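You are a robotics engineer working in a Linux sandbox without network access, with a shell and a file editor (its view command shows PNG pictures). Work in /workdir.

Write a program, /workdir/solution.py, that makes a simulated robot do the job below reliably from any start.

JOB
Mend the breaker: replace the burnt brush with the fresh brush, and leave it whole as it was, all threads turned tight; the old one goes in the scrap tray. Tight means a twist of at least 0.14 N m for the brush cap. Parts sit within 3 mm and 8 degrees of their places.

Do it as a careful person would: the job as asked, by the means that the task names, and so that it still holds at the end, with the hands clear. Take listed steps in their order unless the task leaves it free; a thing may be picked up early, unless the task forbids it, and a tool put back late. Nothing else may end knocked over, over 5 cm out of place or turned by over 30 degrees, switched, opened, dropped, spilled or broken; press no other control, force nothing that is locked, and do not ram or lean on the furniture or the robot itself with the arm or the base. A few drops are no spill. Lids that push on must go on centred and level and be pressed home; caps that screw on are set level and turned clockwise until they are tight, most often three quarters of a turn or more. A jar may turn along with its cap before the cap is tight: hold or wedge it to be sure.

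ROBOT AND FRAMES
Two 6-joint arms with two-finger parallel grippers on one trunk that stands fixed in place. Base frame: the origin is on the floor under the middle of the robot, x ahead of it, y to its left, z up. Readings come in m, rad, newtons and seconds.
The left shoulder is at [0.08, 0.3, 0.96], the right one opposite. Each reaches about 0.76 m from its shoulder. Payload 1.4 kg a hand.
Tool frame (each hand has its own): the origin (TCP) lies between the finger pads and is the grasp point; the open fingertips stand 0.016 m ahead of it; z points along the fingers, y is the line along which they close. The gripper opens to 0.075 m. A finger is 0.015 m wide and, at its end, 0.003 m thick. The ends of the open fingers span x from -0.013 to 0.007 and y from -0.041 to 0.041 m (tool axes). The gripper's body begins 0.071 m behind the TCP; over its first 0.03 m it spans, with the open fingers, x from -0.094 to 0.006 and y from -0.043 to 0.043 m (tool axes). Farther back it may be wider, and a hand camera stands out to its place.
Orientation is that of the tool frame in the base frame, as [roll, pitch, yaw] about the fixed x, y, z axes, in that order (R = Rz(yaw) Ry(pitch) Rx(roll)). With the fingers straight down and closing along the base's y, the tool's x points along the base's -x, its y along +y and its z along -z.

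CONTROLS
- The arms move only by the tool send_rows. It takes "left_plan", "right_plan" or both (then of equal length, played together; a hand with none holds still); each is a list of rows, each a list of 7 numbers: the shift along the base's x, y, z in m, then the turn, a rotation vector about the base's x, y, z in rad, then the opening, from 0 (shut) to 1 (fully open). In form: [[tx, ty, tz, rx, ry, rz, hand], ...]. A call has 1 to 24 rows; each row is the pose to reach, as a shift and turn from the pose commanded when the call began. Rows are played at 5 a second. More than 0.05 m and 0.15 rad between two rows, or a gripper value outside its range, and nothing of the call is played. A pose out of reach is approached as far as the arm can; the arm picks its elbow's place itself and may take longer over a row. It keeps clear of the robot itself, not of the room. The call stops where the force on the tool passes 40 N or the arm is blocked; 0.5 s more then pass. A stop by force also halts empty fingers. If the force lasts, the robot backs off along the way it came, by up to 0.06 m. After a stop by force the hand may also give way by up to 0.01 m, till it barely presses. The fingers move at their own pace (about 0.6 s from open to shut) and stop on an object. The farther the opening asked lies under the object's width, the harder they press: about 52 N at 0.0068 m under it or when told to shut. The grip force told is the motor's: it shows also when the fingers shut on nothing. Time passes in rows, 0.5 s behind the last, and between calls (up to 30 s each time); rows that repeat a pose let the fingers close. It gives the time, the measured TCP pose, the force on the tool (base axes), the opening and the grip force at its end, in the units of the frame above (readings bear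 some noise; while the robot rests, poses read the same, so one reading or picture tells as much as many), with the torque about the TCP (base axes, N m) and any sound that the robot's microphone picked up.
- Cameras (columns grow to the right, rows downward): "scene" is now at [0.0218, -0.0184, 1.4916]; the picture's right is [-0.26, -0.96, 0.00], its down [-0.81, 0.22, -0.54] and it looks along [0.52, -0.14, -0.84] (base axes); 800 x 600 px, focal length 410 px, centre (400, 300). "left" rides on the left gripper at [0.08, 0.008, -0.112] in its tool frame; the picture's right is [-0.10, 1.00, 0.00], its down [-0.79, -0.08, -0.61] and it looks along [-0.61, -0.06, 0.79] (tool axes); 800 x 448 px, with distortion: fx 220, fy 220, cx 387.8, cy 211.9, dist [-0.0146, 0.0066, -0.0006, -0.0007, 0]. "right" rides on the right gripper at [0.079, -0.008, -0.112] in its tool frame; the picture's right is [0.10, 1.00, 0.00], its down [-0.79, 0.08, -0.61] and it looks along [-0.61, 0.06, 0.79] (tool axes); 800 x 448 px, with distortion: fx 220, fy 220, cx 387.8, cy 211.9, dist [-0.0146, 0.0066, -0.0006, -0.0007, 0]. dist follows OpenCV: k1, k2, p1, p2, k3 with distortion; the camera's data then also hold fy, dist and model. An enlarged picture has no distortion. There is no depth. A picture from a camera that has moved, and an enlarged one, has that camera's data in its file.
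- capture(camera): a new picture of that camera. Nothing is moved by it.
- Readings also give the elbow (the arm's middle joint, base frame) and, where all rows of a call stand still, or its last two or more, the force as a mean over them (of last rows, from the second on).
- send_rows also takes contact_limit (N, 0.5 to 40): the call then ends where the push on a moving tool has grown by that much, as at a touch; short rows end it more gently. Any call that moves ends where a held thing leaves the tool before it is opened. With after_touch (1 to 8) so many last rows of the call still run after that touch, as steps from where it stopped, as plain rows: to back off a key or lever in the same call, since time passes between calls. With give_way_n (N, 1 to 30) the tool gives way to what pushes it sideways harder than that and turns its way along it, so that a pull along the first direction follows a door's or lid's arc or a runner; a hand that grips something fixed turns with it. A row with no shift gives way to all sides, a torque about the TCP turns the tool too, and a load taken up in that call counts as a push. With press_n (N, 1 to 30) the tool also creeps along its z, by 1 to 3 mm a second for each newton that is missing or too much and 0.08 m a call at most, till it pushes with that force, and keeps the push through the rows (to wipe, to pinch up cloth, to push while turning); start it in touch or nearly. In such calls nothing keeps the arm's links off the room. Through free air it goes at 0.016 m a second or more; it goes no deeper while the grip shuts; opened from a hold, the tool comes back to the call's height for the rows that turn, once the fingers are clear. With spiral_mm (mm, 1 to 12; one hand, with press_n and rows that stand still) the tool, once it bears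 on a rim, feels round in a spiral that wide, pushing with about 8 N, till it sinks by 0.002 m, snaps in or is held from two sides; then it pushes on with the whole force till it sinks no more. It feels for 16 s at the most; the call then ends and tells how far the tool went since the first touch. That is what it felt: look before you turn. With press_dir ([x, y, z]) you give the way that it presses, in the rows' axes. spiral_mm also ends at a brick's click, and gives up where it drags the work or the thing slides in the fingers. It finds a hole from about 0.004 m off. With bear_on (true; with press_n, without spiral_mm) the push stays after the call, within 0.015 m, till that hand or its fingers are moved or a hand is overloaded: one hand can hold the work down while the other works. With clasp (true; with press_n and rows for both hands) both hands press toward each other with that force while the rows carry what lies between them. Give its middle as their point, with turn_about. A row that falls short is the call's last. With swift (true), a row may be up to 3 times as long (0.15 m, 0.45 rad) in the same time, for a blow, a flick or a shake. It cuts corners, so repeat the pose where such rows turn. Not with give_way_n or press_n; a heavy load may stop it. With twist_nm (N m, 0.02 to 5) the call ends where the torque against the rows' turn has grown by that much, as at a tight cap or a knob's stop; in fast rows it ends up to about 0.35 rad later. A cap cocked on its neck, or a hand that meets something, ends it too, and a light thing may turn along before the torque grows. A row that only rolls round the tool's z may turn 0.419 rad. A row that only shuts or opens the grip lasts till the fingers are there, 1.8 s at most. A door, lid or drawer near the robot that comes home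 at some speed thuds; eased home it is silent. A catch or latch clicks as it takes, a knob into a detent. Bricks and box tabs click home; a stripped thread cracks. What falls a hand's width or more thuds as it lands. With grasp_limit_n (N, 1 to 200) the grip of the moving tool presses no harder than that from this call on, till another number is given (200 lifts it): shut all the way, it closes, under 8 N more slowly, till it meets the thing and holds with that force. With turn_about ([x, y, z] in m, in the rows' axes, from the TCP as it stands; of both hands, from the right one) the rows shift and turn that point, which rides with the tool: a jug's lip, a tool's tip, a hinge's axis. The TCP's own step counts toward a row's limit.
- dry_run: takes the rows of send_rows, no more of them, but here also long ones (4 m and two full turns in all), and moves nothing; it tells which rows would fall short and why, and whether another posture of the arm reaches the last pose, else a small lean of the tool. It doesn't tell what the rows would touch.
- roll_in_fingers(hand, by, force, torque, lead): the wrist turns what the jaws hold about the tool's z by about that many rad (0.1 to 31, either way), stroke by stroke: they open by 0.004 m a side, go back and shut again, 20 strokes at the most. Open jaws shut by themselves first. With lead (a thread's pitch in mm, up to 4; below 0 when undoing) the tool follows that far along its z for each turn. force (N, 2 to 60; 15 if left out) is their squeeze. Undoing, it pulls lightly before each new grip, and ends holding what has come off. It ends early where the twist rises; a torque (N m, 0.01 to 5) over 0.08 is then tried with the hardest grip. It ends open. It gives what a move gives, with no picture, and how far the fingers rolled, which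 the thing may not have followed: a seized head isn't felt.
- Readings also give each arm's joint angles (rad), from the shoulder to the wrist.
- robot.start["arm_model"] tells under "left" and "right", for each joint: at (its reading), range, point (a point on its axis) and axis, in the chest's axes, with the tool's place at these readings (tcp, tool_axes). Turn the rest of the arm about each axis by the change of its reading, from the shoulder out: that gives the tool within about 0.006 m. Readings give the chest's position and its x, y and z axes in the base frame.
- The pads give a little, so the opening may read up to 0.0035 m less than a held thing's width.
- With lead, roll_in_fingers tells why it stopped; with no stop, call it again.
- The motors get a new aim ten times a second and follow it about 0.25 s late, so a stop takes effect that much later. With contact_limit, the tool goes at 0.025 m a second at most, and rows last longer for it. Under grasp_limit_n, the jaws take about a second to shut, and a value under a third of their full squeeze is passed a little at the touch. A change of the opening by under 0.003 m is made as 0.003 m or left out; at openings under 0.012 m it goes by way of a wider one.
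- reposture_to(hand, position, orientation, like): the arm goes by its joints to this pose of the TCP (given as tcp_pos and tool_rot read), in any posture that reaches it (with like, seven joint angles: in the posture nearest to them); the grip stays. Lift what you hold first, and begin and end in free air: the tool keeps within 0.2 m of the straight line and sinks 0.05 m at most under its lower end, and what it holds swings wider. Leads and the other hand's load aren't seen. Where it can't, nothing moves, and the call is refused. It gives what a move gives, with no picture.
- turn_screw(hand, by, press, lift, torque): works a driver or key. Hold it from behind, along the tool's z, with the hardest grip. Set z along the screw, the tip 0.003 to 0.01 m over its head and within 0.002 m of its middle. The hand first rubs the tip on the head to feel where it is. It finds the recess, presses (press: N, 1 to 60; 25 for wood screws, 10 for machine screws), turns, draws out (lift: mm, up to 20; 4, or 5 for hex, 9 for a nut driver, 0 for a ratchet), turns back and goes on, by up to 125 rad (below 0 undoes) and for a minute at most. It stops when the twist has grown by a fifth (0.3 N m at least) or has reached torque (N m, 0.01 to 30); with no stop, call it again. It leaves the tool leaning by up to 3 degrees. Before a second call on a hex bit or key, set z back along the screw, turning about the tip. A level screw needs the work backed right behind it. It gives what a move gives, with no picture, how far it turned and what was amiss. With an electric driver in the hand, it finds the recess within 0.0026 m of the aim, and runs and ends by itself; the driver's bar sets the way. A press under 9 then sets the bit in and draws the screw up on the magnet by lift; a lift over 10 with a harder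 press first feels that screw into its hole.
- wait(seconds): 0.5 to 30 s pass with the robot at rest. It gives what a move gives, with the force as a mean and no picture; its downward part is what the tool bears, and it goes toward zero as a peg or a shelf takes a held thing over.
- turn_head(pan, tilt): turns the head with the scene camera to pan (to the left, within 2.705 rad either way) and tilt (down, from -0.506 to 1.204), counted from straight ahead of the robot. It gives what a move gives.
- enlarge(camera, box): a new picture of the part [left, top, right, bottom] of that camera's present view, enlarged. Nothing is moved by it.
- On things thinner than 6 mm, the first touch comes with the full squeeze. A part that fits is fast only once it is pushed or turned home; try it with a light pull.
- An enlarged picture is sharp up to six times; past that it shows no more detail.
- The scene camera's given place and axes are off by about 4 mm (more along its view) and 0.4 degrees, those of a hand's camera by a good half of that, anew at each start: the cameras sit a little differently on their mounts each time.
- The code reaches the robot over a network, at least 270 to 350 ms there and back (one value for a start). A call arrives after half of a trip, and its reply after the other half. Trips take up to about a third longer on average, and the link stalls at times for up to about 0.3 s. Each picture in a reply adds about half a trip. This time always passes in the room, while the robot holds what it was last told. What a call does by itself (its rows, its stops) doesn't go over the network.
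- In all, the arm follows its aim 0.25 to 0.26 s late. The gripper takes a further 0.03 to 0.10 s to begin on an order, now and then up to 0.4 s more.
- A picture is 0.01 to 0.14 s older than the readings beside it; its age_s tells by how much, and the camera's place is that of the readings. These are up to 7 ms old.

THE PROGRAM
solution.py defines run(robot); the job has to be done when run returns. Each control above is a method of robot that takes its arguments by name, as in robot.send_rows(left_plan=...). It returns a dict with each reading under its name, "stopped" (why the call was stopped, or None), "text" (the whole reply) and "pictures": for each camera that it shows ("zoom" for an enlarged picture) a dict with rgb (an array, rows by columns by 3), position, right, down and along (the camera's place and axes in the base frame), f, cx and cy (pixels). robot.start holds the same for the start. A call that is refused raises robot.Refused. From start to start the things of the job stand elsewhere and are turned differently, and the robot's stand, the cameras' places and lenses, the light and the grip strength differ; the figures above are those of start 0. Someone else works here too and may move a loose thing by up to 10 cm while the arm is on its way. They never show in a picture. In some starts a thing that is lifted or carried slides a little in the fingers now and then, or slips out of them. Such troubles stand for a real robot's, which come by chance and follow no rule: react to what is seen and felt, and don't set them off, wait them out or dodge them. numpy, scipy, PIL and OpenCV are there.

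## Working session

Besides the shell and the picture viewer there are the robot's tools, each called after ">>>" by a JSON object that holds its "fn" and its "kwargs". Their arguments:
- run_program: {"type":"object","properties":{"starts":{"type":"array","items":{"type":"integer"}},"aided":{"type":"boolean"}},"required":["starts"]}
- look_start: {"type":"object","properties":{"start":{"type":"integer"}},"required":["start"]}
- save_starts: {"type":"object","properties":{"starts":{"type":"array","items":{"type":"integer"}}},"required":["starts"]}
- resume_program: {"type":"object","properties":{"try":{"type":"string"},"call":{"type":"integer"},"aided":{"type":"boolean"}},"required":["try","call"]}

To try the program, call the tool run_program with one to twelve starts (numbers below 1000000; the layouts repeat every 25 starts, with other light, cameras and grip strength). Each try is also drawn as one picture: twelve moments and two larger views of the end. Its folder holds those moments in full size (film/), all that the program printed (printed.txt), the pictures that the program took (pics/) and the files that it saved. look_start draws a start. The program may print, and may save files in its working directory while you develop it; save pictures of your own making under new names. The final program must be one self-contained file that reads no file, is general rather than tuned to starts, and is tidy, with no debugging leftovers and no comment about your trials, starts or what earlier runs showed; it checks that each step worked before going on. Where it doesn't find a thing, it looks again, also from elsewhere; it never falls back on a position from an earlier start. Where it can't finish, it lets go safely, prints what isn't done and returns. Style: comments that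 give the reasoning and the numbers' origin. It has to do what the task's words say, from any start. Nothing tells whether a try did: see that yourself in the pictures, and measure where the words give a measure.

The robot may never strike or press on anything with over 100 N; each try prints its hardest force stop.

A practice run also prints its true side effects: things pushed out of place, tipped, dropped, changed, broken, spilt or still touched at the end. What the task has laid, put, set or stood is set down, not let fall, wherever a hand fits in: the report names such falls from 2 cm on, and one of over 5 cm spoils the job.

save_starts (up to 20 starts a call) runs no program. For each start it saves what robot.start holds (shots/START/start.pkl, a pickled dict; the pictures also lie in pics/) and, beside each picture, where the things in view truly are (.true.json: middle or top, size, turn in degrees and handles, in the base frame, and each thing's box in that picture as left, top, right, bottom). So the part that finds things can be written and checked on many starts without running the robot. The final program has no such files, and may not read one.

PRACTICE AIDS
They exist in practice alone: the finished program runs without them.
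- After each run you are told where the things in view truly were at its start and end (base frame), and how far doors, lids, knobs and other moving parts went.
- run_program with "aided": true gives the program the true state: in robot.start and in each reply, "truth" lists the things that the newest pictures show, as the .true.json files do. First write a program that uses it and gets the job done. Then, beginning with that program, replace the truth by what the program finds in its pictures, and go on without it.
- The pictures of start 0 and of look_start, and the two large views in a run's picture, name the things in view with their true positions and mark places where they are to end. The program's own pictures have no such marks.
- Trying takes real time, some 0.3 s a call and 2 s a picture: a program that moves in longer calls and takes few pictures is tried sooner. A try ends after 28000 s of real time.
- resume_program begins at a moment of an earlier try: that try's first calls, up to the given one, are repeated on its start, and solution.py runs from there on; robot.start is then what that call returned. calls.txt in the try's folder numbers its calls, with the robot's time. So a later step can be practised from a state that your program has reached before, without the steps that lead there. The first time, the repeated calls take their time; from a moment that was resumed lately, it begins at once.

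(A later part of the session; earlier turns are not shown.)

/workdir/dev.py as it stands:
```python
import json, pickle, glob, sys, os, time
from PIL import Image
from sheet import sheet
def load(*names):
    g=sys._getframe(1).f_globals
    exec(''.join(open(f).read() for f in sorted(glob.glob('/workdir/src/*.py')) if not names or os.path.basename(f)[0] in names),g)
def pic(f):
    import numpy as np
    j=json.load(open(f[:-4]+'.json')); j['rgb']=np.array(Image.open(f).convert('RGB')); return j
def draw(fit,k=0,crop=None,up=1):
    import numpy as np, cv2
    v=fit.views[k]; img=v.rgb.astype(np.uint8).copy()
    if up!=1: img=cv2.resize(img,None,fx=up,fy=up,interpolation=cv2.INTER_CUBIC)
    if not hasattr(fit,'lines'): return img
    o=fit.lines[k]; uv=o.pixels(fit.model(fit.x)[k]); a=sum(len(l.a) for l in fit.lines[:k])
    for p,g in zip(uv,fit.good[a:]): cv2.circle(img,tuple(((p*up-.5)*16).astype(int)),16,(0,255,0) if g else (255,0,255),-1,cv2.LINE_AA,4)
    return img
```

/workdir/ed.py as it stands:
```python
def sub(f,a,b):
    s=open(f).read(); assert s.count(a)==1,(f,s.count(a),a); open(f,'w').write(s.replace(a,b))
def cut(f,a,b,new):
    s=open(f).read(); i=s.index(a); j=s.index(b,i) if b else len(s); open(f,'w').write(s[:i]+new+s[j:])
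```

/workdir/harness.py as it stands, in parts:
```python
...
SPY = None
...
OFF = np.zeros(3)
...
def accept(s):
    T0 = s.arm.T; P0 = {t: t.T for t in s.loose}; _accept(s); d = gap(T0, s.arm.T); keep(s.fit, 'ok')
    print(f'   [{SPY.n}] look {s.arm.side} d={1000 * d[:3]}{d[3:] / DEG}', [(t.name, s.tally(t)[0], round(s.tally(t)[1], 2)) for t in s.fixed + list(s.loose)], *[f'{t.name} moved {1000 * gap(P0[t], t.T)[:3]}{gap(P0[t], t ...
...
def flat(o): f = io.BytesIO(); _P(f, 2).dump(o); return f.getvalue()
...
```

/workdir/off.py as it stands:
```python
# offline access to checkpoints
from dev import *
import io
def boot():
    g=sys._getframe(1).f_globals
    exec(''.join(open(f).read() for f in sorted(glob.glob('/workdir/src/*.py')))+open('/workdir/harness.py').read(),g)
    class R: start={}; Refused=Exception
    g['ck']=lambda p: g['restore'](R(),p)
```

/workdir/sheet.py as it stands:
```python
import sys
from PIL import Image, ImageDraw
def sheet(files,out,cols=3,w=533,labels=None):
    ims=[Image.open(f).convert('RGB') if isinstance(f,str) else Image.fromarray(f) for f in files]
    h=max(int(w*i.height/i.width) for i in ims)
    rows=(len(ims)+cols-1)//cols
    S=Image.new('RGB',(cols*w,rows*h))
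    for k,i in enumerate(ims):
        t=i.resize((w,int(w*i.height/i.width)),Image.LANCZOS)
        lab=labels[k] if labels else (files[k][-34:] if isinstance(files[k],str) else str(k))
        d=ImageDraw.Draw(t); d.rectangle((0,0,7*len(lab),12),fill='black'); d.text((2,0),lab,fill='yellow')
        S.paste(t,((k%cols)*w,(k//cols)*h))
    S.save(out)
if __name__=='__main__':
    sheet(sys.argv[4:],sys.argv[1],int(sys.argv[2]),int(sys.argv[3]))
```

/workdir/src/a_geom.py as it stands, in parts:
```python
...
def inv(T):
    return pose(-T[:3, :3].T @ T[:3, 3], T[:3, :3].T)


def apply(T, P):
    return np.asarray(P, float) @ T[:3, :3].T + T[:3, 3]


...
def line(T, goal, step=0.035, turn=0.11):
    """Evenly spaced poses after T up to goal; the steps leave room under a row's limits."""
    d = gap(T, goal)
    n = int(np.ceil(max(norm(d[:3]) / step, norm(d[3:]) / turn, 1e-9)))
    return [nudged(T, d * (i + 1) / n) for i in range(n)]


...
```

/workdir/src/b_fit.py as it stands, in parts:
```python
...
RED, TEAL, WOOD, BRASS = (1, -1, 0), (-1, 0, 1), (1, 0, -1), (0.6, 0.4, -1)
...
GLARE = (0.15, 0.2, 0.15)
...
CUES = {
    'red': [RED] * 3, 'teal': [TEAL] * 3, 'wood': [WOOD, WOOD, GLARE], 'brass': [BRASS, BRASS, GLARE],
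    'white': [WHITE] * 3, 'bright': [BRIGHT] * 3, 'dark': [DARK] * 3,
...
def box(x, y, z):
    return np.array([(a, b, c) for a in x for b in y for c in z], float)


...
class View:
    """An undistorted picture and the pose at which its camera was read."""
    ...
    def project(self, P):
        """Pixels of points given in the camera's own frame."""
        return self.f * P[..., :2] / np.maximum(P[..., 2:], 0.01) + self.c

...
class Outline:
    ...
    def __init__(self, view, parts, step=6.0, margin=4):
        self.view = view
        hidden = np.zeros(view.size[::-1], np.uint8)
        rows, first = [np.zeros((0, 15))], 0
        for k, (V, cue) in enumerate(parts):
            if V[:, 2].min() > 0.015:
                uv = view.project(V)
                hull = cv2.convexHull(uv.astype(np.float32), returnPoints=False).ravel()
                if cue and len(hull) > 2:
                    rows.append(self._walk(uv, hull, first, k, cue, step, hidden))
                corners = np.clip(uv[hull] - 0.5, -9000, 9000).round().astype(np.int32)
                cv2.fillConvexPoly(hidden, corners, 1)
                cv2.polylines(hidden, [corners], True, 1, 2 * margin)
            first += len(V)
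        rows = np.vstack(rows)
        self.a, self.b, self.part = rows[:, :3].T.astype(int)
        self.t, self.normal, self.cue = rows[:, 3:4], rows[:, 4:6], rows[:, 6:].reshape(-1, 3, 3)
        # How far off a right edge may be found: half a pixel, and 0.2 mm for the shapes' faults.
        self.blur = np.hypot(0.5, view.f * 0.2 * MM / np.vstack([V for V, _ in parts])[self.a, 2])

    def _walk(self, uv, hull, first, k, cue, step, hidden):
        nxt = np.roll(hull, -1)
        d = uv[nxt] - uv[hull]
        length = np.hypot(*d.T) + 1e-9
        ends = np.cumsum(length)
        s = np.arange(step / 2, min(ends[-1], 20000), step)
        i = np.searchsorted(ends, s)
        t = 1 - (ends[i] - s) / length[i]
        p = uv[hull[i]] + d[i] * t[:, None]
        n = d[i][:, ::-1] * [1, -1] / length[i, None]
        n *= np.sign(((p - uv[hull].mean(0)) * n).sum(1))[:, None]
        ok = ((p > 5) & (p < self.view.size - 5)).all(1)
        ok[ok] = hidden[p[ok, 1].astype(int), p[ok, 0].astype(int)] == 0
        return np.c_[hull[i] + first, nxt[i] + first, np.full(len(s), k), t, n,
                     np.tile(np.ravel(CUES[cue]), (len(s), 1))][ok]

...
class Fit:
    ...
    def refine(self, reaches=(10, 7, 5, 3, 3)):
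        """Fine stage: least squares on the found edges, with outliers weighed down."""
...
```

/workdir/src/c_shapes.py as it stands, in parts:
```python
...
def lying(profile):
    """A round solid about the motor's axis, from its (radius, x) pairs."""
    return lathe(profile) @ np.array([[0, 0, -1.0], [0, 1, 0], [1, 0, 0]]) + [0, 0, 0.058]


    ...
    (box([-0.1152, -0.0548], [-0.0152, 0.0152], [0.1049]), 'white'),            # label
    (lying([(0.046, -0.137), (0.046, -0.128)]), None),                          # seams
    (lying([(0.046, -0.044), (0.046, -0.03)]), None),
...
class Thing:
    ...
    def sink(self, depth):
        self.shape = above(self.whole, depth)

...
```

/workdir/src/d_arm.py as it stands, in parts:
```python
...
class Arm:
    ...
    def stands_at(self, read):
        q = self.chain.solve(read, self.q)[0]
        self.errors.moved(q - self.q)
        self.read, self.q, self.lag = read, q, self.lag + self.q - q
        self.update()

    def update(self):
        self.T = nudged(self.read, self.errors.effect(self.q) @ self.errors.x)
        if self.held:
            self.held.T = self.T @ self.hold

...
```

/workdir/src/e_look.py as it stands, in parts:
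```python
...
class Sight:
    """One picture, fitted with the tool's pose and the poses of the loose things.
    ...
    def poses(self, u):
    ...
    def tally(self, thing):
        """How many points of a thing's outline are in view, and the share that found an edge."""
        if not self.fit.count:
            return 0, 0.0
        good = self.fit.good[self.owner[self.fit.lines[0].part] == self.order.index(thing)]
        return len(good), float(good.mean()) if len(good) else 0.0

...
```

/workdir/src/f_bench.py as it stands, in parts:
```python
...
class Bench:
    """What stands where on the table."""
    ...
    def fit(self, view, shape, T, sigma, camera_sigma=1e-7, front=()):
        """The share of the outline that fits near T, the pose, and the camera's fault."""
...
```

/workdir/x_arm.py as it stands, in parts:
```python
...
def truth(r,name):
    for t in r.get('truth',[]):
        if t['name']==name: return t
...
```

>>> {"fn": "run_program", "kwargs": {"starts": [1,2,4,9], "aided": true}}

```text
start 1: the program ran to its end; ended at 515 s after 281 calls; force stops 0; side effects: none; picture: runs/025_start1/film.png
truly, at the start (base frame, m): fresh brush middle [0.485, 0.02, 0.765], turned -81.0 degrees; brush cover middle [0.443, 0.155, 0.866], turned -81.0 degrees; scrap top [0.322, -0.016, 0.744], turned -81.0 degrees; red tray middle [0.326, 0.476, 0.758], turned -81.0 degrees; brush leaflet middle [0.674, 0.255, 0.873], turned -77.0 degrees; scrap tray middle [0.322, -0.016, 0.754], turned -81.0 degrees
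truly, at the end (base frame, m): brush cap middle [0.443, 0.155, 0.866], turned -94.0 degrees; brush cover middle [0.313, 0.114, 0.76], turned -161.0 degrees; burnt brush middle [0.324, -0.017, 0.766], turned -81.0 degrees; scrap top [0.322, -0.016, 0.744], turned -81.0 degrees; scrap tray middle [0.322, -0.016, 0.754], turned -81.0 degrees; red tray middle [0.326, 0.476, 0.758], turned -81.0 degrees; brush leaflet middle [0.674, 0.255, 0.873], turned -77.0 degrees
.1  0.3 -0.4]
[250] stroke 7 t=460 left p=[443.2 156.6 875.9] head -60.7 lean 10.3 F=[-2.2  0.5  0. ] T=[ 2. 10.  1.] w=33.2 lag=[ 0.2  0.1  0.9 -0.5  0.4 -0.4]
   [252] look left d=[ 0.3  0.2 -0. ][ 0.1 -0.1 -0. ] [('motor', 282, 0.76), ('cap', 104, 0.99)] cap moved [ 0.3 -0.3  0.1][-0.1 -0.  -0. ] vs truth [ 0.3 -0.3 -0.5] tilt 0.1/0 yaw -81/40.0
   [254] look left d=[ 0.1 -0.4 -0.1][-0. -0. -0.] [('motor', 347, 0.75), ('cap', 104, 0.98)] cap moved [-0.   0.3 -0.1][ 0.1 -0.1 -0. ] vs truth [ 0.2 -0.  -0.6] tilt 0.1/0 yaw -81/40.0
[258] stroke 8 t=477 left p=[443.6 156.8 876.5] head -59.8 lean 10.5 F=[-0.8 -0.1  2.7] T=[10. -4. 18.] w=33.2 lag=[ 0.4  0.   1.7 -0.6  0.7 -1.1]
   [264] NOTE ['stopped in row 3 (left hand): the torque grew by the amount asked; the commanded pose is now the measured one']
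[264] stroke 9 t=489 left p=[444.  156.1 875.7] head 48.9 lean 10.2 F=[ 1.4 -0.7 -0.1] T=[ 14.  19. -20.] w=33.2 lag=[ 0.  0.  0. -0. -0.  0.]
   [266] look left d=[-0.3 -0.7  0. ][-0.1 -0.  -0.1] [('motor', 374, 0.78), ('cap', 104, 0.98)] cap moved [ 0.2  0.1 -0.1][ 0.1 -0.1 -0. ] vs truth [ 0.2  0.1 -0.1] tilt 0.1/0 yaw -81/-90.0
   [268] look left d=[0.1 0.3 0. ][-0.   0.1  0. ] [('motor', 400, 0.78), ('cap', 105, 0.95)] cap moved [ 0.2  0.  -0.1][ 0.  -0.1 -0. ] vs truth [ 0.4  0.1 -0.1] tilt 0.2/0 yaw -81/-90.0
twist -0.01 0.34
   [275] look left d=[-0.3  0.3 -0.1][0.1 0.1 0. ] [('motor', 366, 0.85), ('cap', 90, 1.0)] cap moved [ 0.2 -0.   0.2][-0.  -0.1  0. ] vs truth [ 0.2 -0.   0.2] tilt 0.1/0 yaw -81/-94.0
=== checkpoint screw_cap_on at call 275 t=506
plan press the cover on left 10 1.0
   [279] unsound [('motor', 220, 0.61), ('cover', 95, 1.0)]
   [279] unsound [('motor', 220, 0.61), ('cover', 95, 1.0)]
   [279] unsound [('motor', 221, 0.61), ('cover', 95, 1.0)]
Traceback (most recent call last):
  File "solution.py", line 1337, in press_cover_on
    self.pick(cover, G, 40)
    ~~~~~~~~~^^^^^^^^^^^^^^
  File "solution.py", line 1127, in pick
    self.close_in(thing, G)
    ~~~~~~~~~~~~~^^^^^^^^^^
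  File "solution.py", line 1111, in close_in
    raise Missing(thing, 'is not where it was')
<run_path>.Missing: the cover is not where it was
[279] end t=512 left p=[311.7 115.8 819.8] head -70.6 lean 10.7 F=[ 1.  -0.1  0.7] T=[ 1.  7. -1.] w=70.2 lag=[ 0.3  1.1  0.1  0.   0.5 -0.5]
[279] end t=512 right p=[ 320.4 -430.   991.2] head -9.7 lean 15.0 F=[ 2.6 -0.8  0.5] T=[ 1.  5. -6.] w=75.0 lag=[-0.2 -0.6  0.7 -0.6 -0.4 -0.3]

start 2: the program ran to its end; ended at 593 s after 338 calls; force stops 0; side effects: none; picture: runs/025_start2/film.png
truly, at the start (base frame, m): fresh brush middle [0.485, -0.08, 0.765], turned -81.0 degrees; brush cover middle [0.443, 0.055, 0.866], turned -81.0 degrees; scrap top [0.351, -0.075, 0.744], turned -84.0 degrees; red tray middle [0.326, 0.376, 0.758], turned -81.0 degrees; scrap tray middle [0.351, -0.075, 0.754], turned -84.0 degrees; brush leaflet middle [0.664, 0.109, 0.873], turned -80.0 degrees
truly, at the end (base frame, m): fresh brush middle [0.443, 0.055, 0.854], turned -82.0 degrees; brush cover middle [0.443, 0.055, 0.866], turned -81.0 degrees; burnt brush middle [0.352, -0.074, 0.766], turned -81.0 degrees; scrap top [0.351, -0.076, 0.744], turned -84.0 degrees; red tray middle [0.326, 0.376, 0.758], turned -81.0 degrees; scrap tray middle [0.351, -0.076, 0.754], turned -84.0 degrees
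d=[-0.2 -0.2 -0.1][ 0. -0. -0.] [('motor', 316, 0.74), ('cap', 106, 0.94)] cap moved [ 0.3 -0.2  0.1][-0. -0.  0.] vs truth [ 0.3 -0.2  0.1] tilt 0.1/0 yaw -81/-51.0
   [294] look left d=[-0.1  0.1  0.2][-0.   0.1  0. ] [('motor', 378, 0.78), ('cap', 104, 0.92)] cap moved [0.2 0.1 0.1][-0.  -0.1  0. ] vs truth [ 0.4 -0.1  0.1] tilt 0.1/0 yaw -81/-51.0
twist -0.04 0.27
   [301] look left d=[-0.1  0.2 -0.4][ 0.1 -0.  -0. ] [('motor', 326, 0.86), ('cap', 91, 0.98)] cap moved [ 0.2 -0.2  0.1][-0.1 -0.1 -0. ] vs truth [ 0.2 -0.1  0.1] tilt 0.1/0 yaw -81/-61.0
=== checkpoint screw_cap_on at call 301 t=537
plan press the cover on left 10 1.0
   [305] look left d=[-0.  -0.6  0.3][ 0.2 -0.1 -0. ] [('motor', 186, 0.67), ('cover', 94, 1.0)] cover moved [ 1.5 -1.9  0.3][ 0.  0. -0.] vs truth [-0.1 -1.8  0.3] tilt 0.0/0 yaw -160/-161.0
   [307] look left d=[ 0.4  0.2 -0.1][ 0.  -0.1  0. ] [('motor', 162, 0.69), ('cover', 100, 0.99)] cover moved [-0.1  0.1  0.3][ 0.  0. -0.] vs truth [-0.2 -1.7  0.6] tilt 0.1/0 yaw -160/-161.0
   [312] unsound [('motor', 91, 0.6), ('cover', 78, 1.0)]
   [312] unsound [('motor', 91, 0.6), ('cover', 78, 1.0)]
   [312] unsound [('motor', 89, 0.62), ('cover', 78, 1.0)]
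   [317] look left d=[-0.3 -0.4 -0.3][-0.1  0.1 -0. ] [('motor', 395, 0.87), ('cover', 119, 0.9)] cover moved [-1.   0.3  0. ][-0.   0.1 -0.1] vs truth [-0.5 -0.1  0.5] tilt 0.8/1 yaw -81/-81.0
   [320] look left d=[0.1 0.1 0.3][-0.  0.  0.] [('motor', 331, 0.84), ('cover', 120, 0.95)] cover moved [0.  0.1 0.5][-0.  -0.5  0. ] vs truth [-0.7 -0.6  1. ] tilt 0.6/0 yaw -81/-81.0
   [323] NOTE ["stopped in row 4 (left hand): the force on the tool changed by as much as was asked; the commanded pose now lies on the row's line, as far along as the tool got"]
   lowered [-0.3 -0.   1.7] [ 2.2 -1.8  3.5]
press 0.006 [-0.1  0.1  1.1] [0.5 0.1 6.4]
press 0.013000000000000001 [-0.   0.1  0.5] [ 0.2 -0.4  9.6]
press 0.020000000000000004 [-0.1  0.1 -0. ] [-0.8  0.4  9.2]
press 0.027000000000000003 [ 0.1  0.1 -0.5] [ 0.2  0.3 13.2]
press 0.034 [ 0.2  0.  -0.7] [ 0.2 -0.2 15.6]
press 0.041 [ 0.3 -0.3 -1.2] [-1.2  0.8 17.3]
   [331] NOTE ['heard: snap']
press 0.04800000000000001 [ 0.2  0.1 -2.5] [-0.1 -0.3 20.2]
   [335] look left d=[ 0.2  0.  -0. ][-0.  0. -0.] [('motor', 302, 0.9), ('cover', 96, 1.0)] cover moved [-0.2 -0.   0.4][ 0.  0. -0.] vs truth [-0.2 -0.   0.4] tilt 0.0/0 yaw -81/-81.0
=== checkpoint press_cover_on at call 335 t=587
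ALL DONE 338 592.6

start 4: the program ran to its end; ended at 290 s after 176 calls; force stops 0; side effects: none; picture: runs/025_start4/film.png
truly, at the start (base frame, m): fresh brush middle [0.535, -0.03, 0.765], turned -81.0 degrees; brush cover middle [0.493, 0.105, 0.866], turned -81.0 degrees; scrap top [0.405, -0.039, 0.744], turned -52.0 degrees; red tray middle [0.376, 0.426, 0.758], turned -81.0 degrees; scrap tray middle [0.405, -0.039, 0.754], turned -52.0 degrees; brush leaflet middle [0.697, 0.148, 0.873], turned -78.0 degrees
truly, at the end (base frame, m): fresh brush middle [0.535, -0.03, 0.765], turned -81.0 degrees; brush cap middle [0.33, 0.187, 0.755], turned -99.0 degrees; brush cover middle [0.359, 0.098, 0.76], turned -161.0 degrees; burnt brush middle [0.408, -0.037, 0.766], turned -81.0 degrees; scrap top [0.405, -0.039, 0.744], turned -52.0 degrees; scrap tray middle [0.405, -0.039, 0.754], turned -52.0 degrees; brush leaflet middle [0.697, 0.148, 0.873], turned -78.0 degrees
 left d=[-0.4 -0.1 -0.5][-0.   0.1 -0. ] [('motor', 407, 0.88), ('burnt brush', 31, 0.77)] burnt brush moved [-0.  0.  0.][-0.  -0.   0.5] vs truth [-0.   0.  -0.1] tilt 0.0/0 yaw -80/-81.0
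   [154] look left d=[-0.   0.  -0.2][ 0.  -0.  -0.1] [('motor', 427, 0.85), ('burnt brush', 35, 0.69)] burnt brush moved [ 0.1 -0.   0.3][ 0.   0.  -0.9] vs truth [0.  0.  0.1] tilt 0.0/0 yaw -81/-81.0
   [159] look left d=[0.2 0.2 0.4][-0. -0. -0.] [('motor', 412, 0.84), ('burnt brush', 15, 1.0)] burnt brush moved [-0.1 -0.  -0.2][ 0.  -0.  -0.3] vs truth [-0.1 -0.  -0.1] tilt 0.0/0 yaw -81/-81.0
   [164] look left d=[-0.6 -1.2  0. ][-0.   0.1 -0. ] [('motor', 291, 0.87), ('scrap tray', 108, 0.99)] scrap tray moved [-0.3 -0.3  0.4][ 0.1 -0.2  0.2] vs truth [ 0.4 -0.9  0.4] tilt 0.2/0 yaw 129/-52.0
   [165] look left d=[-0.2 -0.1  0.1][-0. -0. -0.] [('motor', 288, 0.88), ('burnt brush', 62, 0.84)] burnt brush moved [ 0.4 -0.2  0. ][ 0.  -0.6  0.1] vs truth [ 1.2 -0.7  0.9] tilt 0.4/0 yaw -81/-81.0
   [167] NOTE ["stopped in row 13 (left hand): the force on the tool changed by as much as was asked; the commanded pose now lies on the row's line, as far along as the tool got"]
=== checkpoint scrap_burnt_brush at call 170 t=284
plan fit the fresh brush left 35 0.6
   [172] look left d=[0.2 0.4 0.1][ 0.1 -0.1  0. ] [('motor', 245, 0.75), ('fresh brush', 55, 0.95), ('block', 90, 1.0)] fresh brush moved [ 0.4 -0.2  0. ][-0.   0.   0.2] vs truth [ 0.1  0.1 -0.1] tilt 0.0/0 yaw 100/-81.0 block moved [ 0.7 -0.2  0. ][ 0. -0.  0.]
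   [174] unsound [('motor', 249, 0.56), ('fresh brush', 60, 0.97), ('block', 92, 1.0)]
   [174] unsound [('motor', 249, 0.55), ('fresh brush', 59, 0.97), ('block', 92, 1.0)]
   [174] unsound [('motor', 249, 0.58), ('fresh brush', 59, 0.98), ('block', 92, 1.0)]
Traceback (most recent call last):
  File "solution.py", line 1290, in fit_fresh_brush
    self.pick(fresh, G, FIRM)
    ~~~~~~~~~^^^^^^^^^^^^^^^^
  File "solution.py", line 1127, in pick
    self.close_in(thing, G)
    ~~~~~~~~~~~~~^^^^^^^^^^
  File "solution.py", line 1111, in close_in
    raise Missing(thing, 'is not where it was')
<run_path>.Missing: the fresh brush is not where it was
[174] end t=288 left p=[518.6 -27.4 809.5] head 9.7 lean 35.2 F=[0.7 0.  0.1] T=[ 2.  3. -3.] w=36.9 lag=[-0.   0.4  1.1 -0.7  0.1  0.2]
[174] end t=288 right p=[ 321.6 -430.   989.3] head -9.9 lean 15.0 F=[ 1.  -0.2  1.9] T=[ 5.  6. -5.] w=74.9 lag=[-0.3 -0.7  0.6 -0.3 -0.5 -0.4]

start 9: the program ran to its end; ended at 500 s after 287 calls; force stops 0; side effects: none; picture: runs/025_start9/film.png
truly, at the start (base frame, m): fresh brush middle [0.485, -0.18, 0.765], turned -81.0 degrees; brush cover middle [0.443, -0.045, 0.866], turned -81.0 degrees; scrap top [0.321, -0.138, 0.744], turned -161.0 degrees; red tray middle [0.326, 0.276, 0.758], turned -81.0 degrees; scrap tray middle [0.321, -0.138, 0.754], turned -161.0 degrees; brush leaflet middle [0.661, 0.087, 0.873], turned -81.0 degrees
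truly, at the end (base frame, m): brush cover middle [0.443, -0.045, 0.866], turned -70.0 degrees; burnt brush middle [0.319, -0.138, 0.766], turned -81.0 degrees; scrap top [0.321, -0.138, 0.744], turned -161.0 degrees; red tray middle [0.326, 0.276, 0.758], turned -81.0 degrees; scrap tray middle [0.321, -0.138, 0.754], turned -161.0 degrees
.] w=33.1 lag=[ 0.  0.  0. -0.  0.  0.]
   [243] look right d=[ 0.3  0.2 -0.2][ 0.   0.1 -0. ] [('motor', 377, 0.84), ('cap', 102, 1.0)] cap moved [ 0.3 -0.   0.2][-0.  -0.1 -0. ] vs truth [ 0.3 -0.   0.2] tilt 0.1/0 yaw -81/-73.0
   [245] look right d=[-0.1 -0.3 -0.1][ 0.1 -0.1 -0.1] [('motor', 368, 0.84), ('cap', 102, 1.0)] cap moved [ 0.1  0.2 -0.1][ 0.1 -0.1 -0. ] vs truth [0.3 0.2 0.1] tilt 0.2/0 yaw -81/-73.0
twist -0.04 0.44
   [253] look right d=[-0.2  0.1 -0. ][ 0.1  0.  -0. ] [('motor', 415, 0.85), ('cap', 87, 0.97)] cap moved [0.2 0.1 0.2][ 0.  -0.1  0. ] vs truth [0.1 0.1 0.2] tilt 0.1/0 yaw -81/-80.0
=== checkpoint screw_cap_on at call 253 t=451
plan press the cover on right 15 1.0
   [256] look right d=[ 0.4 -0.3 -0.2][ 0.  -0.1 -0.1] [('motor', 265, 0.72), ('cover', 95, 1.0)] cover moved [0.4 0.9 0.3][-0.  0.  0.] vs truth [0.3 0.1 0.3] tilt 0.0/0 yaw -1/0.0
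   [258] look right d=[ 0.1 -0.2  0.1][ 0.  -0.1 -0. ] [('motor', 236, 0.77), ('cover', 100, 0.98)] cover moved [-0.2 -0.1  0.3][-0.  0.  0.] vs truth [ 0.1 -0.1  0.6] tilt 0.1/0 yaw -1/0.0
   [262] look right d=[-0.3 -0.2 -0.3][-0.1 -0.1  0. ] [('motor', 158, 0.7), ('cover', 72, 1.0)] cover moved [-0.3 -0.3  0.3][ 0. -0. -0.] vs truth [-1.2 -0.3  0.8] tilt 0.1/0 yaw -1/0.0
   [267] look right d=[-0.4  0.6 -0. ][0.  0.1 0.1] [('motor', 396, 0.83), ('cover', 115, 0.69)] cover moved [-0.8  0.5  0.1][-0.1  0.8  0.1] vs truth [-0.4  0.   0.8] tilt 1.1/0 yaw -72/-70.0
   [270] look right d=[ 0.2 -0.1  0.2][-0.  0. -0.] [('motor', 328, 0.75), ('cover', 115, 0.69)] cover moved [ 0.5 -0.1  0.2][ 0.2 -1.  -0. ] vs truth [-0.7 -0.5  0.4] tilt 1.5/1 yaw -72/-71.0
   [273] NOTE ["stopped in row 4 (right hand): the force on the tool changed by as much as was asked; the commanded pose now lies on the row's line, as far along as the tool got"]
   lowered [0.2 0.4 1.4] [-2.2 -1.4  2.3]
press 0.006 [0.1 0.2 1.2] [ 0.7 -0.2  5.4]
press 0.013000000000000001 [0.1 0.4 0.9] [0.6 1.1 9.7]
press 0.020000000000000004 [0.2 0.4 0.1] [-0.4  0.2 11.8]
press 0.027000000000000003 [ 0.2  0.5 -0.2] [-1.5  0.9 14.4]
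press 0.034 [ 0.3  0.5 -0.8] [-2.  -0.4 15.8]
   [280] NOTE ['heard: snap']
press 0.041 [-0.1  0.2 -1.7] [-2.5  0.2 17.8]
   [284] look right d=[-0.  -0.1 -0.6][-0.   0.1 -0. ] [('motor', 297, 0.94), ('cover', 97, 0.77)] cover moved [-0.2  0.   0. ][ 0. -0. -0.] vs truth [-0.2  0.   0. ] tilt 0.0/0 yaw -81/-70.0
=== checkpoint press_cover_on at call 284 t=495
ALL DONE 287 499.8
```

```bash
cd /workdir; python3 sheet.py tmp.png 2 800 runs/025_start1/fit_0279_bad.jpg runs/025_start4/fit_0174_bad.jpg runs/025_start2/fit_0312_bad.jpg runs/025_start9/fit_0267_ok.jpg runs/025_start1/fit_0254_ok.jpg runs/025_start4/fit_0164_ok.jpg
```

```text
(no output)
```

View /workdir/tmp.png

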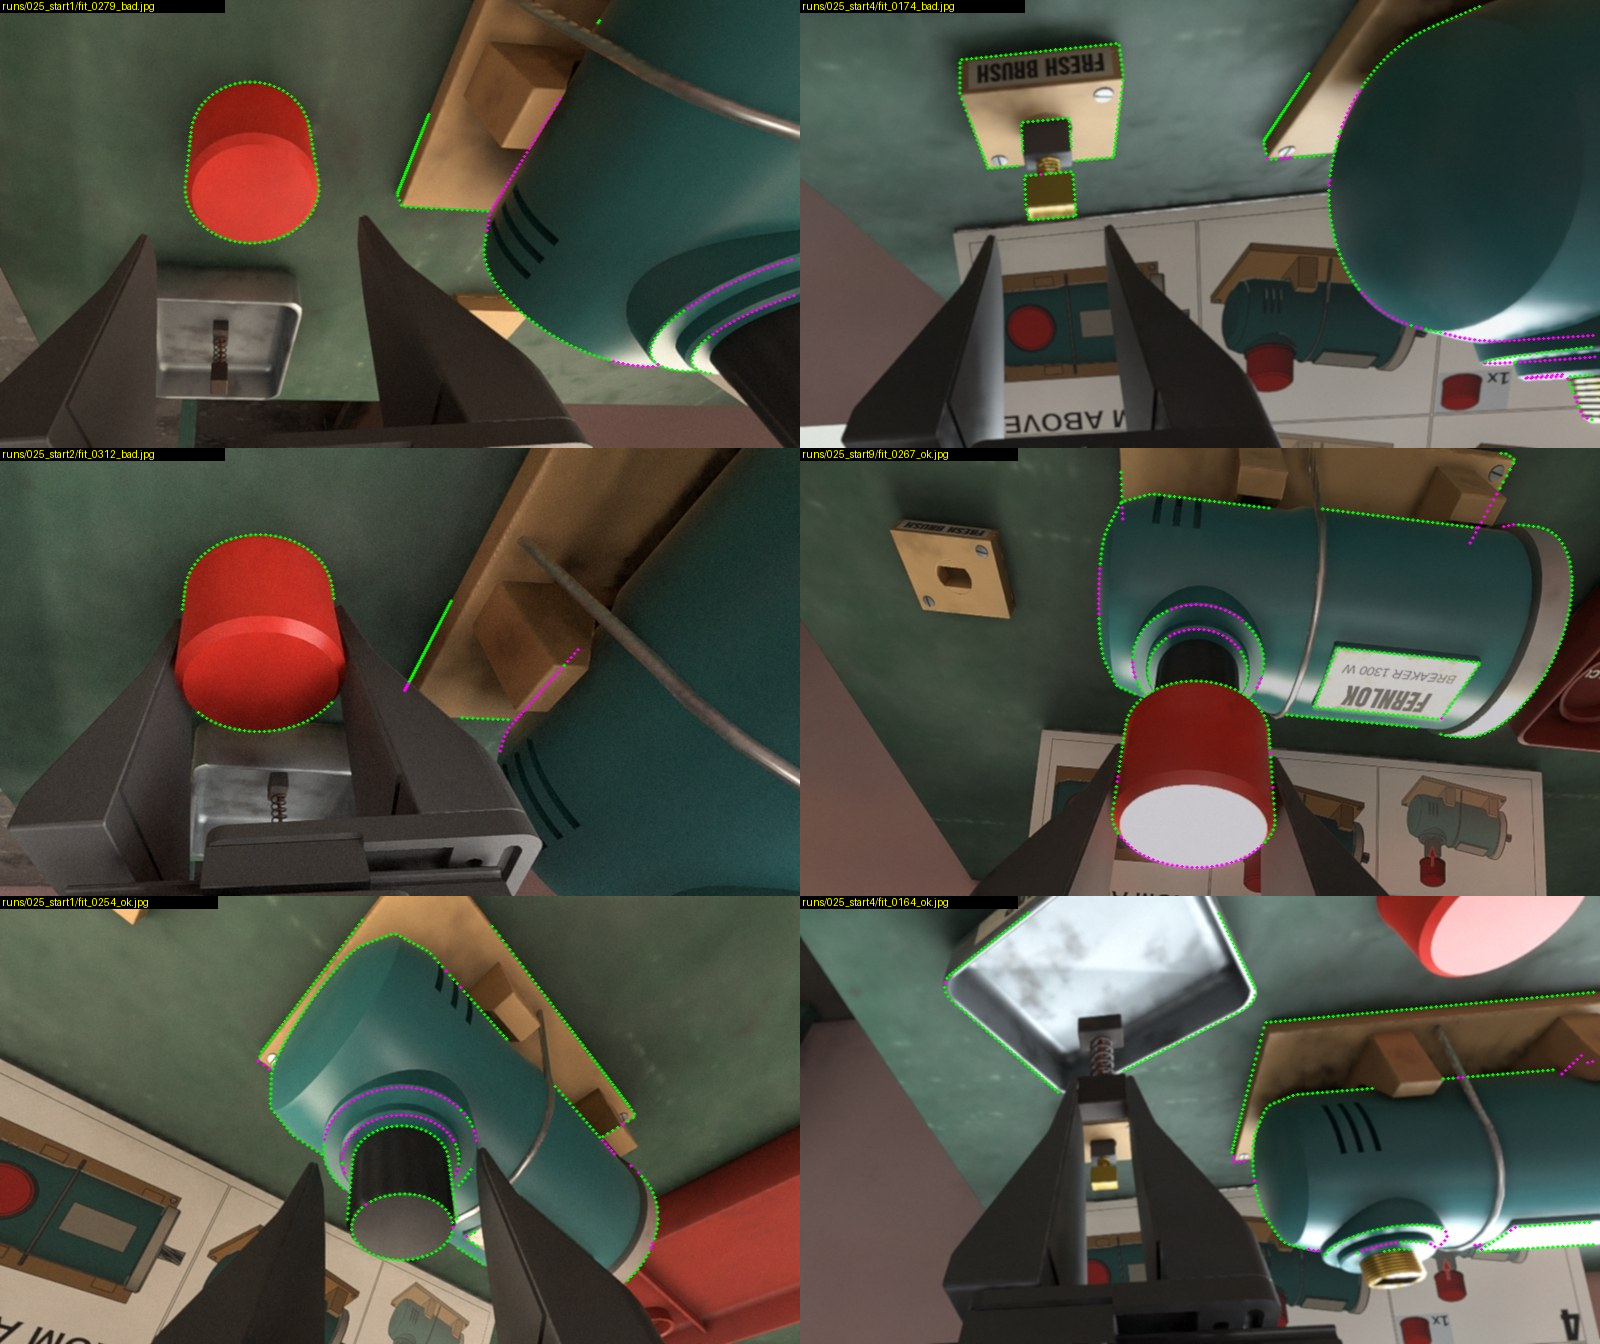

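```bash
cd /workdir; python3 - <<'E'
from ed import *
sub('src/b_fit.py',"rows.append(self._walk(uv, hull, first, k, cue, step, hidden))","rows.append(self._walk(uv, V[:, 2], hull, first, k, cue, step, hidden))")
sub('src/b_fit.py',"def _walk(self, uv, hull, first, k, cue, step, hidden):","def _walk(self, uv, depth, hull, first, k, cue, step, hidden):")
sub('src/b_fit.py',"""        return np.c_[hull[i] + first""","""        t = t * depth[hull[i]] / (t * depth[hull[i]] + (1 - t) * depth[nxt[i]])     # undoes the perspective
        return np.c_[hull[i] + first""")
E
cat > t3.py <<'E'
from off import *
boot()
items=[('025_start1','screw_cap_on',279,0),('025_start1','screw_cap_on',254,0),('025_start4','scrap_burnt_brush',164,0),('025_start9','press_cover_on',267,1),('025_start2','screw_cap_on',312,0),('025_start2','screw_cap_on',305,0),('025_start9','screw_cap_on',256,1)]
views=[];cams=[]
for d,c,n,k in items:
    job=ck(f'{d}/ck_{c}.pkl'); arm=job.arms[k]; v=View(pic(f'runs/{d}/pics/{n+1:03d}_zoom.png')); arm.stands_at(v.read@inv(arm.given_mount)); arm.width=0.06
    s=Sight(arm,v,[job.bench.motor],[job.bench.motor],{}); s.fit.refine(); print(s.tally(job.bench.motor)); s.accept.__func__
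    cams.append(inv(job.bench.motor.T)@s.poses(s.fit.x)[s.hand]@arm.mount); views.append(v)
pickle.dump((cams,[(d,n) for d,c,n,k in items]),open('cams.pkl','wb'))
def wire(img,v,cam,V,col):
    uv=v.project(apply(inv(cam),V))
    for i in range(8):
        for j in range(i):
            if bin(i^j).count('1')==1: cv2.line(img,tuple(uv[i].astype(int)),tuple(uv[j].astype(int)),col,1,cv2.LINE_AA)
fs=[]
for k,(v,cam) in enumerate(zip(views,cams)):
    img=v.rgb.astype(np.uint8).copy()
    for x in (-0.004,-0.11):
        for sgn in (1,-1): wire(img,v,cam,box([x-.009,x+.009],[sgn*.036,sgn*.054],[.0096,.04]),(255,255,0))
    cv2.imwrite(f'tmp{k}.png',img[...,::-1]); fs.append(f'tmp{k}.png')
os.system('python3 sheet.py tmp.png 2 800 '+' '.join(fs[:6]))
E
python3 t3.py
```

```text
Traceback (most recent call last):
  File "/workdir/t3.py", line 6, in <module>
    job=ck(f'{d}/ck_{c}.pkl'); arm=job.arms[k]; v=View(pic(f'runs/{d}/pics/{n+1:03d}_zoom.png')); arm.stands_at(v.read@inv(arm.given_mount)); arm.width=0.06
                                                       ~~~^^^^^^^^^^^^^^^^^^^^^^^^^^^^^^^^^^^^^
  File "/workdir/dev.py", line 9, in pic
    j=json.load(open(f[:-4]+'.json')); j['rgb']=np.array(Image.open(f).convert('RGB')); return j
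                ~~~~^^^^^^^^^^^^^^^^
FileNotFoundError: [Errno 2] No such file or directory: 'runs/025_start1/pics/280_zoom.json'
```

```bash
cd /workdir; ls runs/025_start1/pics | grep png | tr '\n' ' '; ls runs/025_start1 | tr '\n' ' '; tail -3 runs/025_start1/calls.txt; du -sh runs; df -h . | tail -1
```

```text
000_left.png 000_right.png 000_scene.png 007_scene.png 008_zoom.png 009_zoom.png 010_zoom.png 014_zoom.png 016_zoom.png 017_left.png 019_zoom.png 022_zoom.png 025_zoom.png 029_zoom.png 036_zoom.png 046_zoom.png 048_zoom.png 065_zoom.png 068_zoom.png 107_zoom.png 110_zoom.png 145_zoom.png 147_zoom.png 160_zoom.png 168_zoom.png 170_zoom.png 174_zoom.png 180_zoom.png 181_zoom.png 187_zoom.png 190_zoom.png 196_zoom.png 200_zoom.png 202_zoom.png 210_zoom.png 213_zoom.png 215_zoom.png 220_zoom.png 224_zoom.png 227_zoom.png 235_zoom.png 237_zoom.png 264_zoom.png 266_zoom.png 292_zoom.png 294_zoom.png 307_zoom.png 309_zoom.png 317_zoom.png 321_zoom.png 322_left.png 323_scene.png calls.txt ck_fit_fresh_brush.pkl ck_scrap_burnt_brush.pkl ck_screw_cap_on.pkl ck_survey.pkl ck_take_cover_off.pkl ck_unscrew_cap.pkl film film.png fit_0015_ok.jpg fit_0016_ok.jpg fit_0019_ok.jpg fit_0021_ok.jpg fit_0025_ok.jpg fit_0030_ok.jpg fit_0038_ok.jpg fit_0040_ok.jpg fit_0054_ok.jpg fit_0056_ok.jpg fit_0088_ok.jpg fit_0090_ok.jpg fit_0119_ok.jpg fit_0121_ok.jpg fit_0132_ok.jpg fit_0139_ok.jpg fit_0141_ok.jpg fit_0145_ok.jpg fit_0150_ok.jpg fit_0151_ok.jpg fit_0157_ok.jpg fit_0160_ok.jpg fit_0165_ok.jpg fit_0169_ok.jpg fit_0171_ok.jpg fit_0178_ok.jpg fit_0181_ok.jpg fit_0183_ok.jpg fit_0187_bad.jpg fit_0187_ok.jpg fit_0191_ok.jpg fit_0194_ok.jpg fit_0201_ok.jpg fit_0203_ok.jpg fit_0227_ok.jpg fit_0229_ok.jpg fit_0252_ok.jpg fit_0254_ok.jpg fit_0266_ok.jpg fit_0268_ok.jpg fit_0275_ok.jpg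 fit_0279_bad.jpg pics printed.txt solution.py 279 512.6 s enlarge
280 513.6 s capture
281 514.2 s capture
2.8G	runs
/dev/vda        252G  4.5G   77G   6% /
```

```bash
cd /workdir; cat >> dev.py <<'E'
def picfile(d,n):
    calls=[int(l.split()[0]) for l in open(f'/workdir/runs/{d}/calls.txt') if l.split()[3] in ('capture','enlarge')]
    fs=sorted((f for f in glob.glob(f'/workdir/runs/{d}/pics/*.png') if not os.path.basename(f).startswith('000')),key=lambda f:int(os.path.basename(f).split('_')[0]))
    return fs[len(fs)-len(calls)+calls.index(n)]
E
sed -i "s#pic(f'runs/{d}/pics/{n+1:03d}_zoom.png')#pic(picfile(d,n))#" t3.py; python3 t3.py
```

```text
(271, 0.5313653136531366)
(456, 0.5964912280701754)
(223, 0.905829596412556)
(491, 0.6904276985743381)
(80, 0.675)
(303, 0.41254125412541254)
(310, 0.6451612903225806)
```

View /workdir/tmp.png

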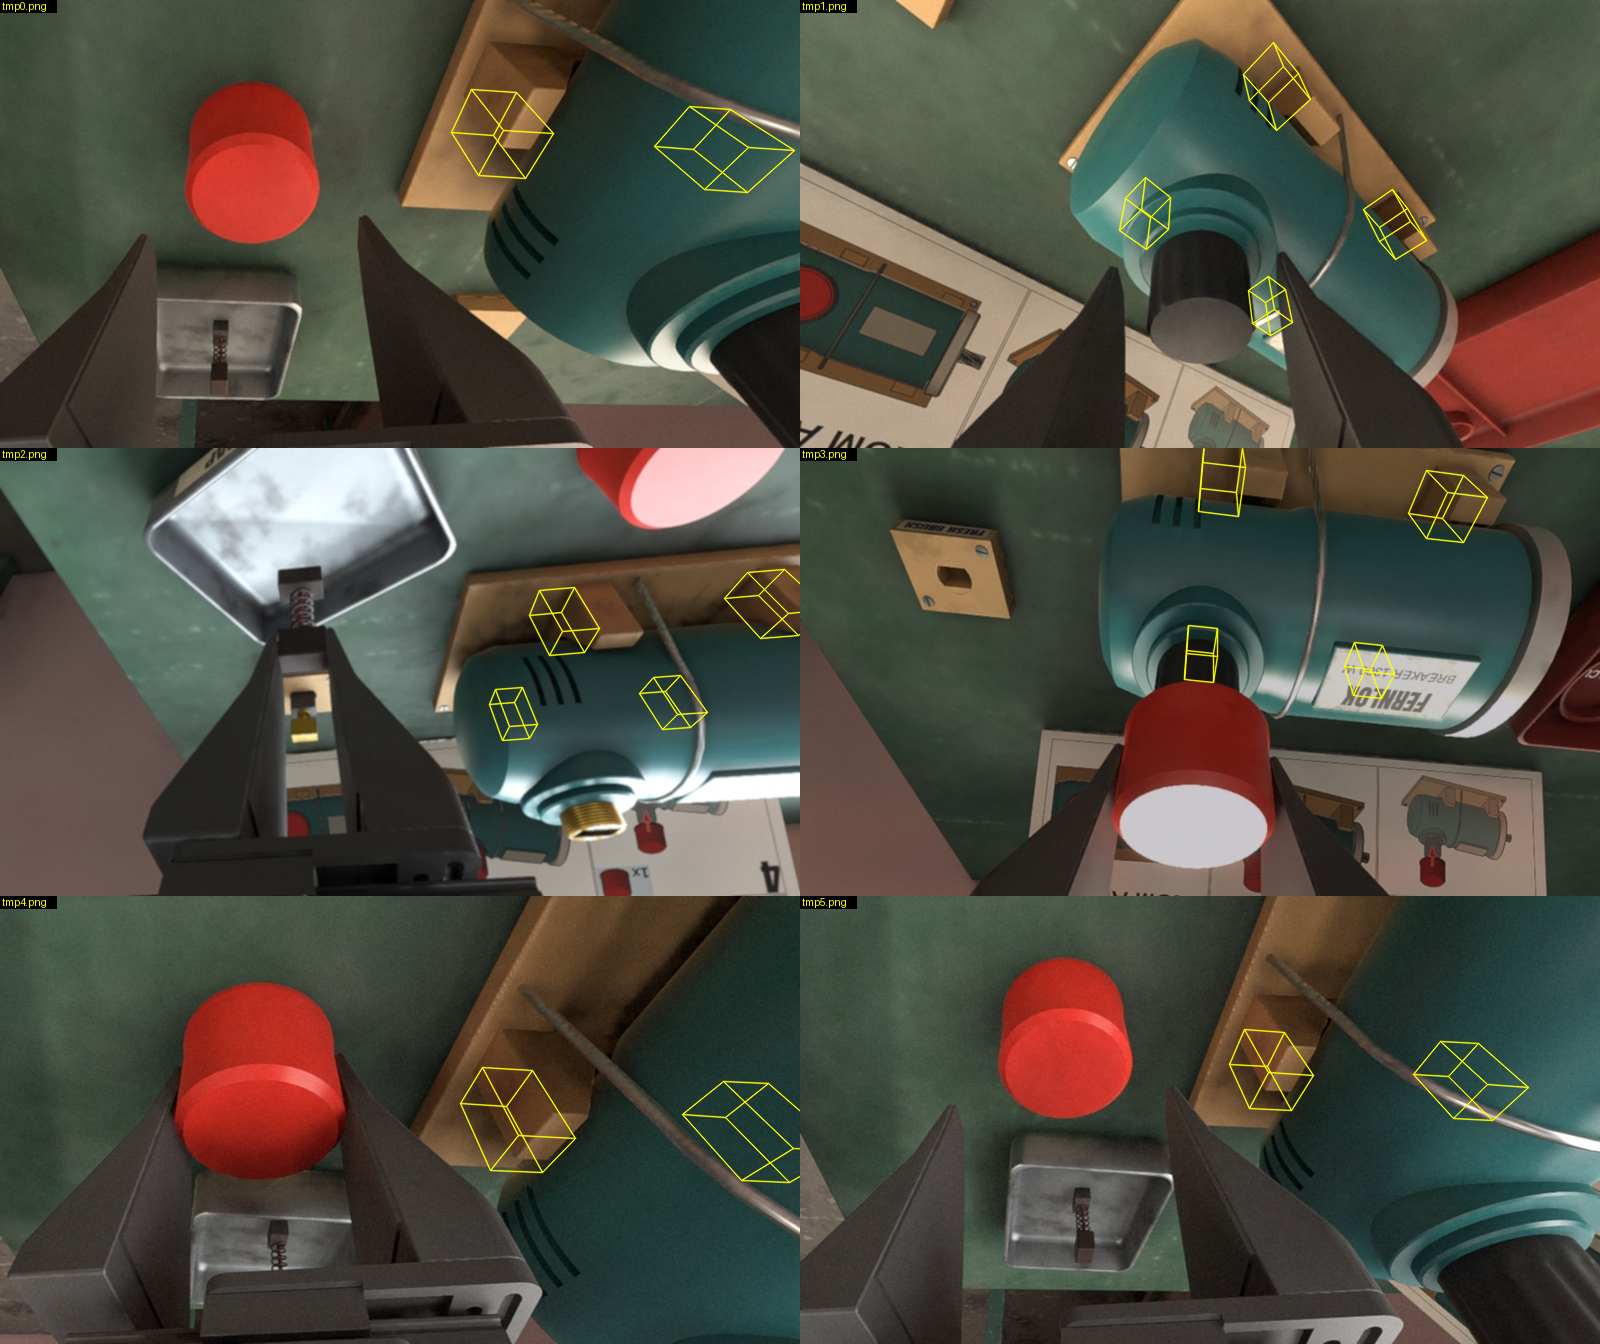

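```bash
cd /workdir; python3 - <<'E'
from ed import *
sub('src/c_shapes.py',"""    (lying([(0.046, -0.137), (0.046, -0.128)]), None), ""","""    (box([-0.031, -0.007], [-0.054, 0.054], [0.01, 0.047]), None),              # chocks
    (box([-0.122, -0.097], [-0.054, 0.054], [0.01, 0.047]), None),
    (lying([(0.046, -0.137), (0.046, -0.128)]), None), """)
sub('src/b_fit.py',"'red': [RED] * 3,","'red': [RED, RED, GLARE],")
E
cat >> harness.py <<'E'
LOOKS = set()
_init = Sight.__init__
def init(s, arm, view, things, fixed, loose):
    if SPY and hasattr(SPY.r, 'capture') and SPY.n not in LOOKS:
        LOOKS.add(SPY.n); r, l = arm.robot, arm.lens; arm.robot = arm.lens = None
        open(f'look_{SPY.n:04d}.pkl', 'wb').write(flat((arm, things, fixed, loose, OFF, {k: t for k, t in SPY.truth.items() if t['n'] == SPY.n}))); arm.robot, arm.lens = r, l
    _init(s, arm, view, things, fixed, loose)
Sight.__init__ = init
def freshen(things):
    new = {t.name: t for t in Bench(None).things}
    for t in things:
        depth = min(V[:, 2].min() for V, _ in t.shape); T = t.T; t.__dict__.update(new[t.name].__dict__); t.T = T; t.sink(depth)
E
sed -i 's/for x in (-0.004,-0.11)/for x in (-0.019,-0.1095)/; s/box(\[x-.009,x+.009\],\[sgn\*.036,sgn\*.054\],\[.0096,.04\])/box([x-.012,x+.012],[sgn*.036,sgn*.054],[.0096,.047])/' t3.py; python3 t3.py
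```

```text
(253, 0.5652173913043478)
(421, 0.5748218527315915)
(191, 0.9319371727748691)
(459, 0.6840958605664488)
(58, 0.9310344827586207)
(290, 0.4206896551724138)
(292, 0.6404109589041096)
```

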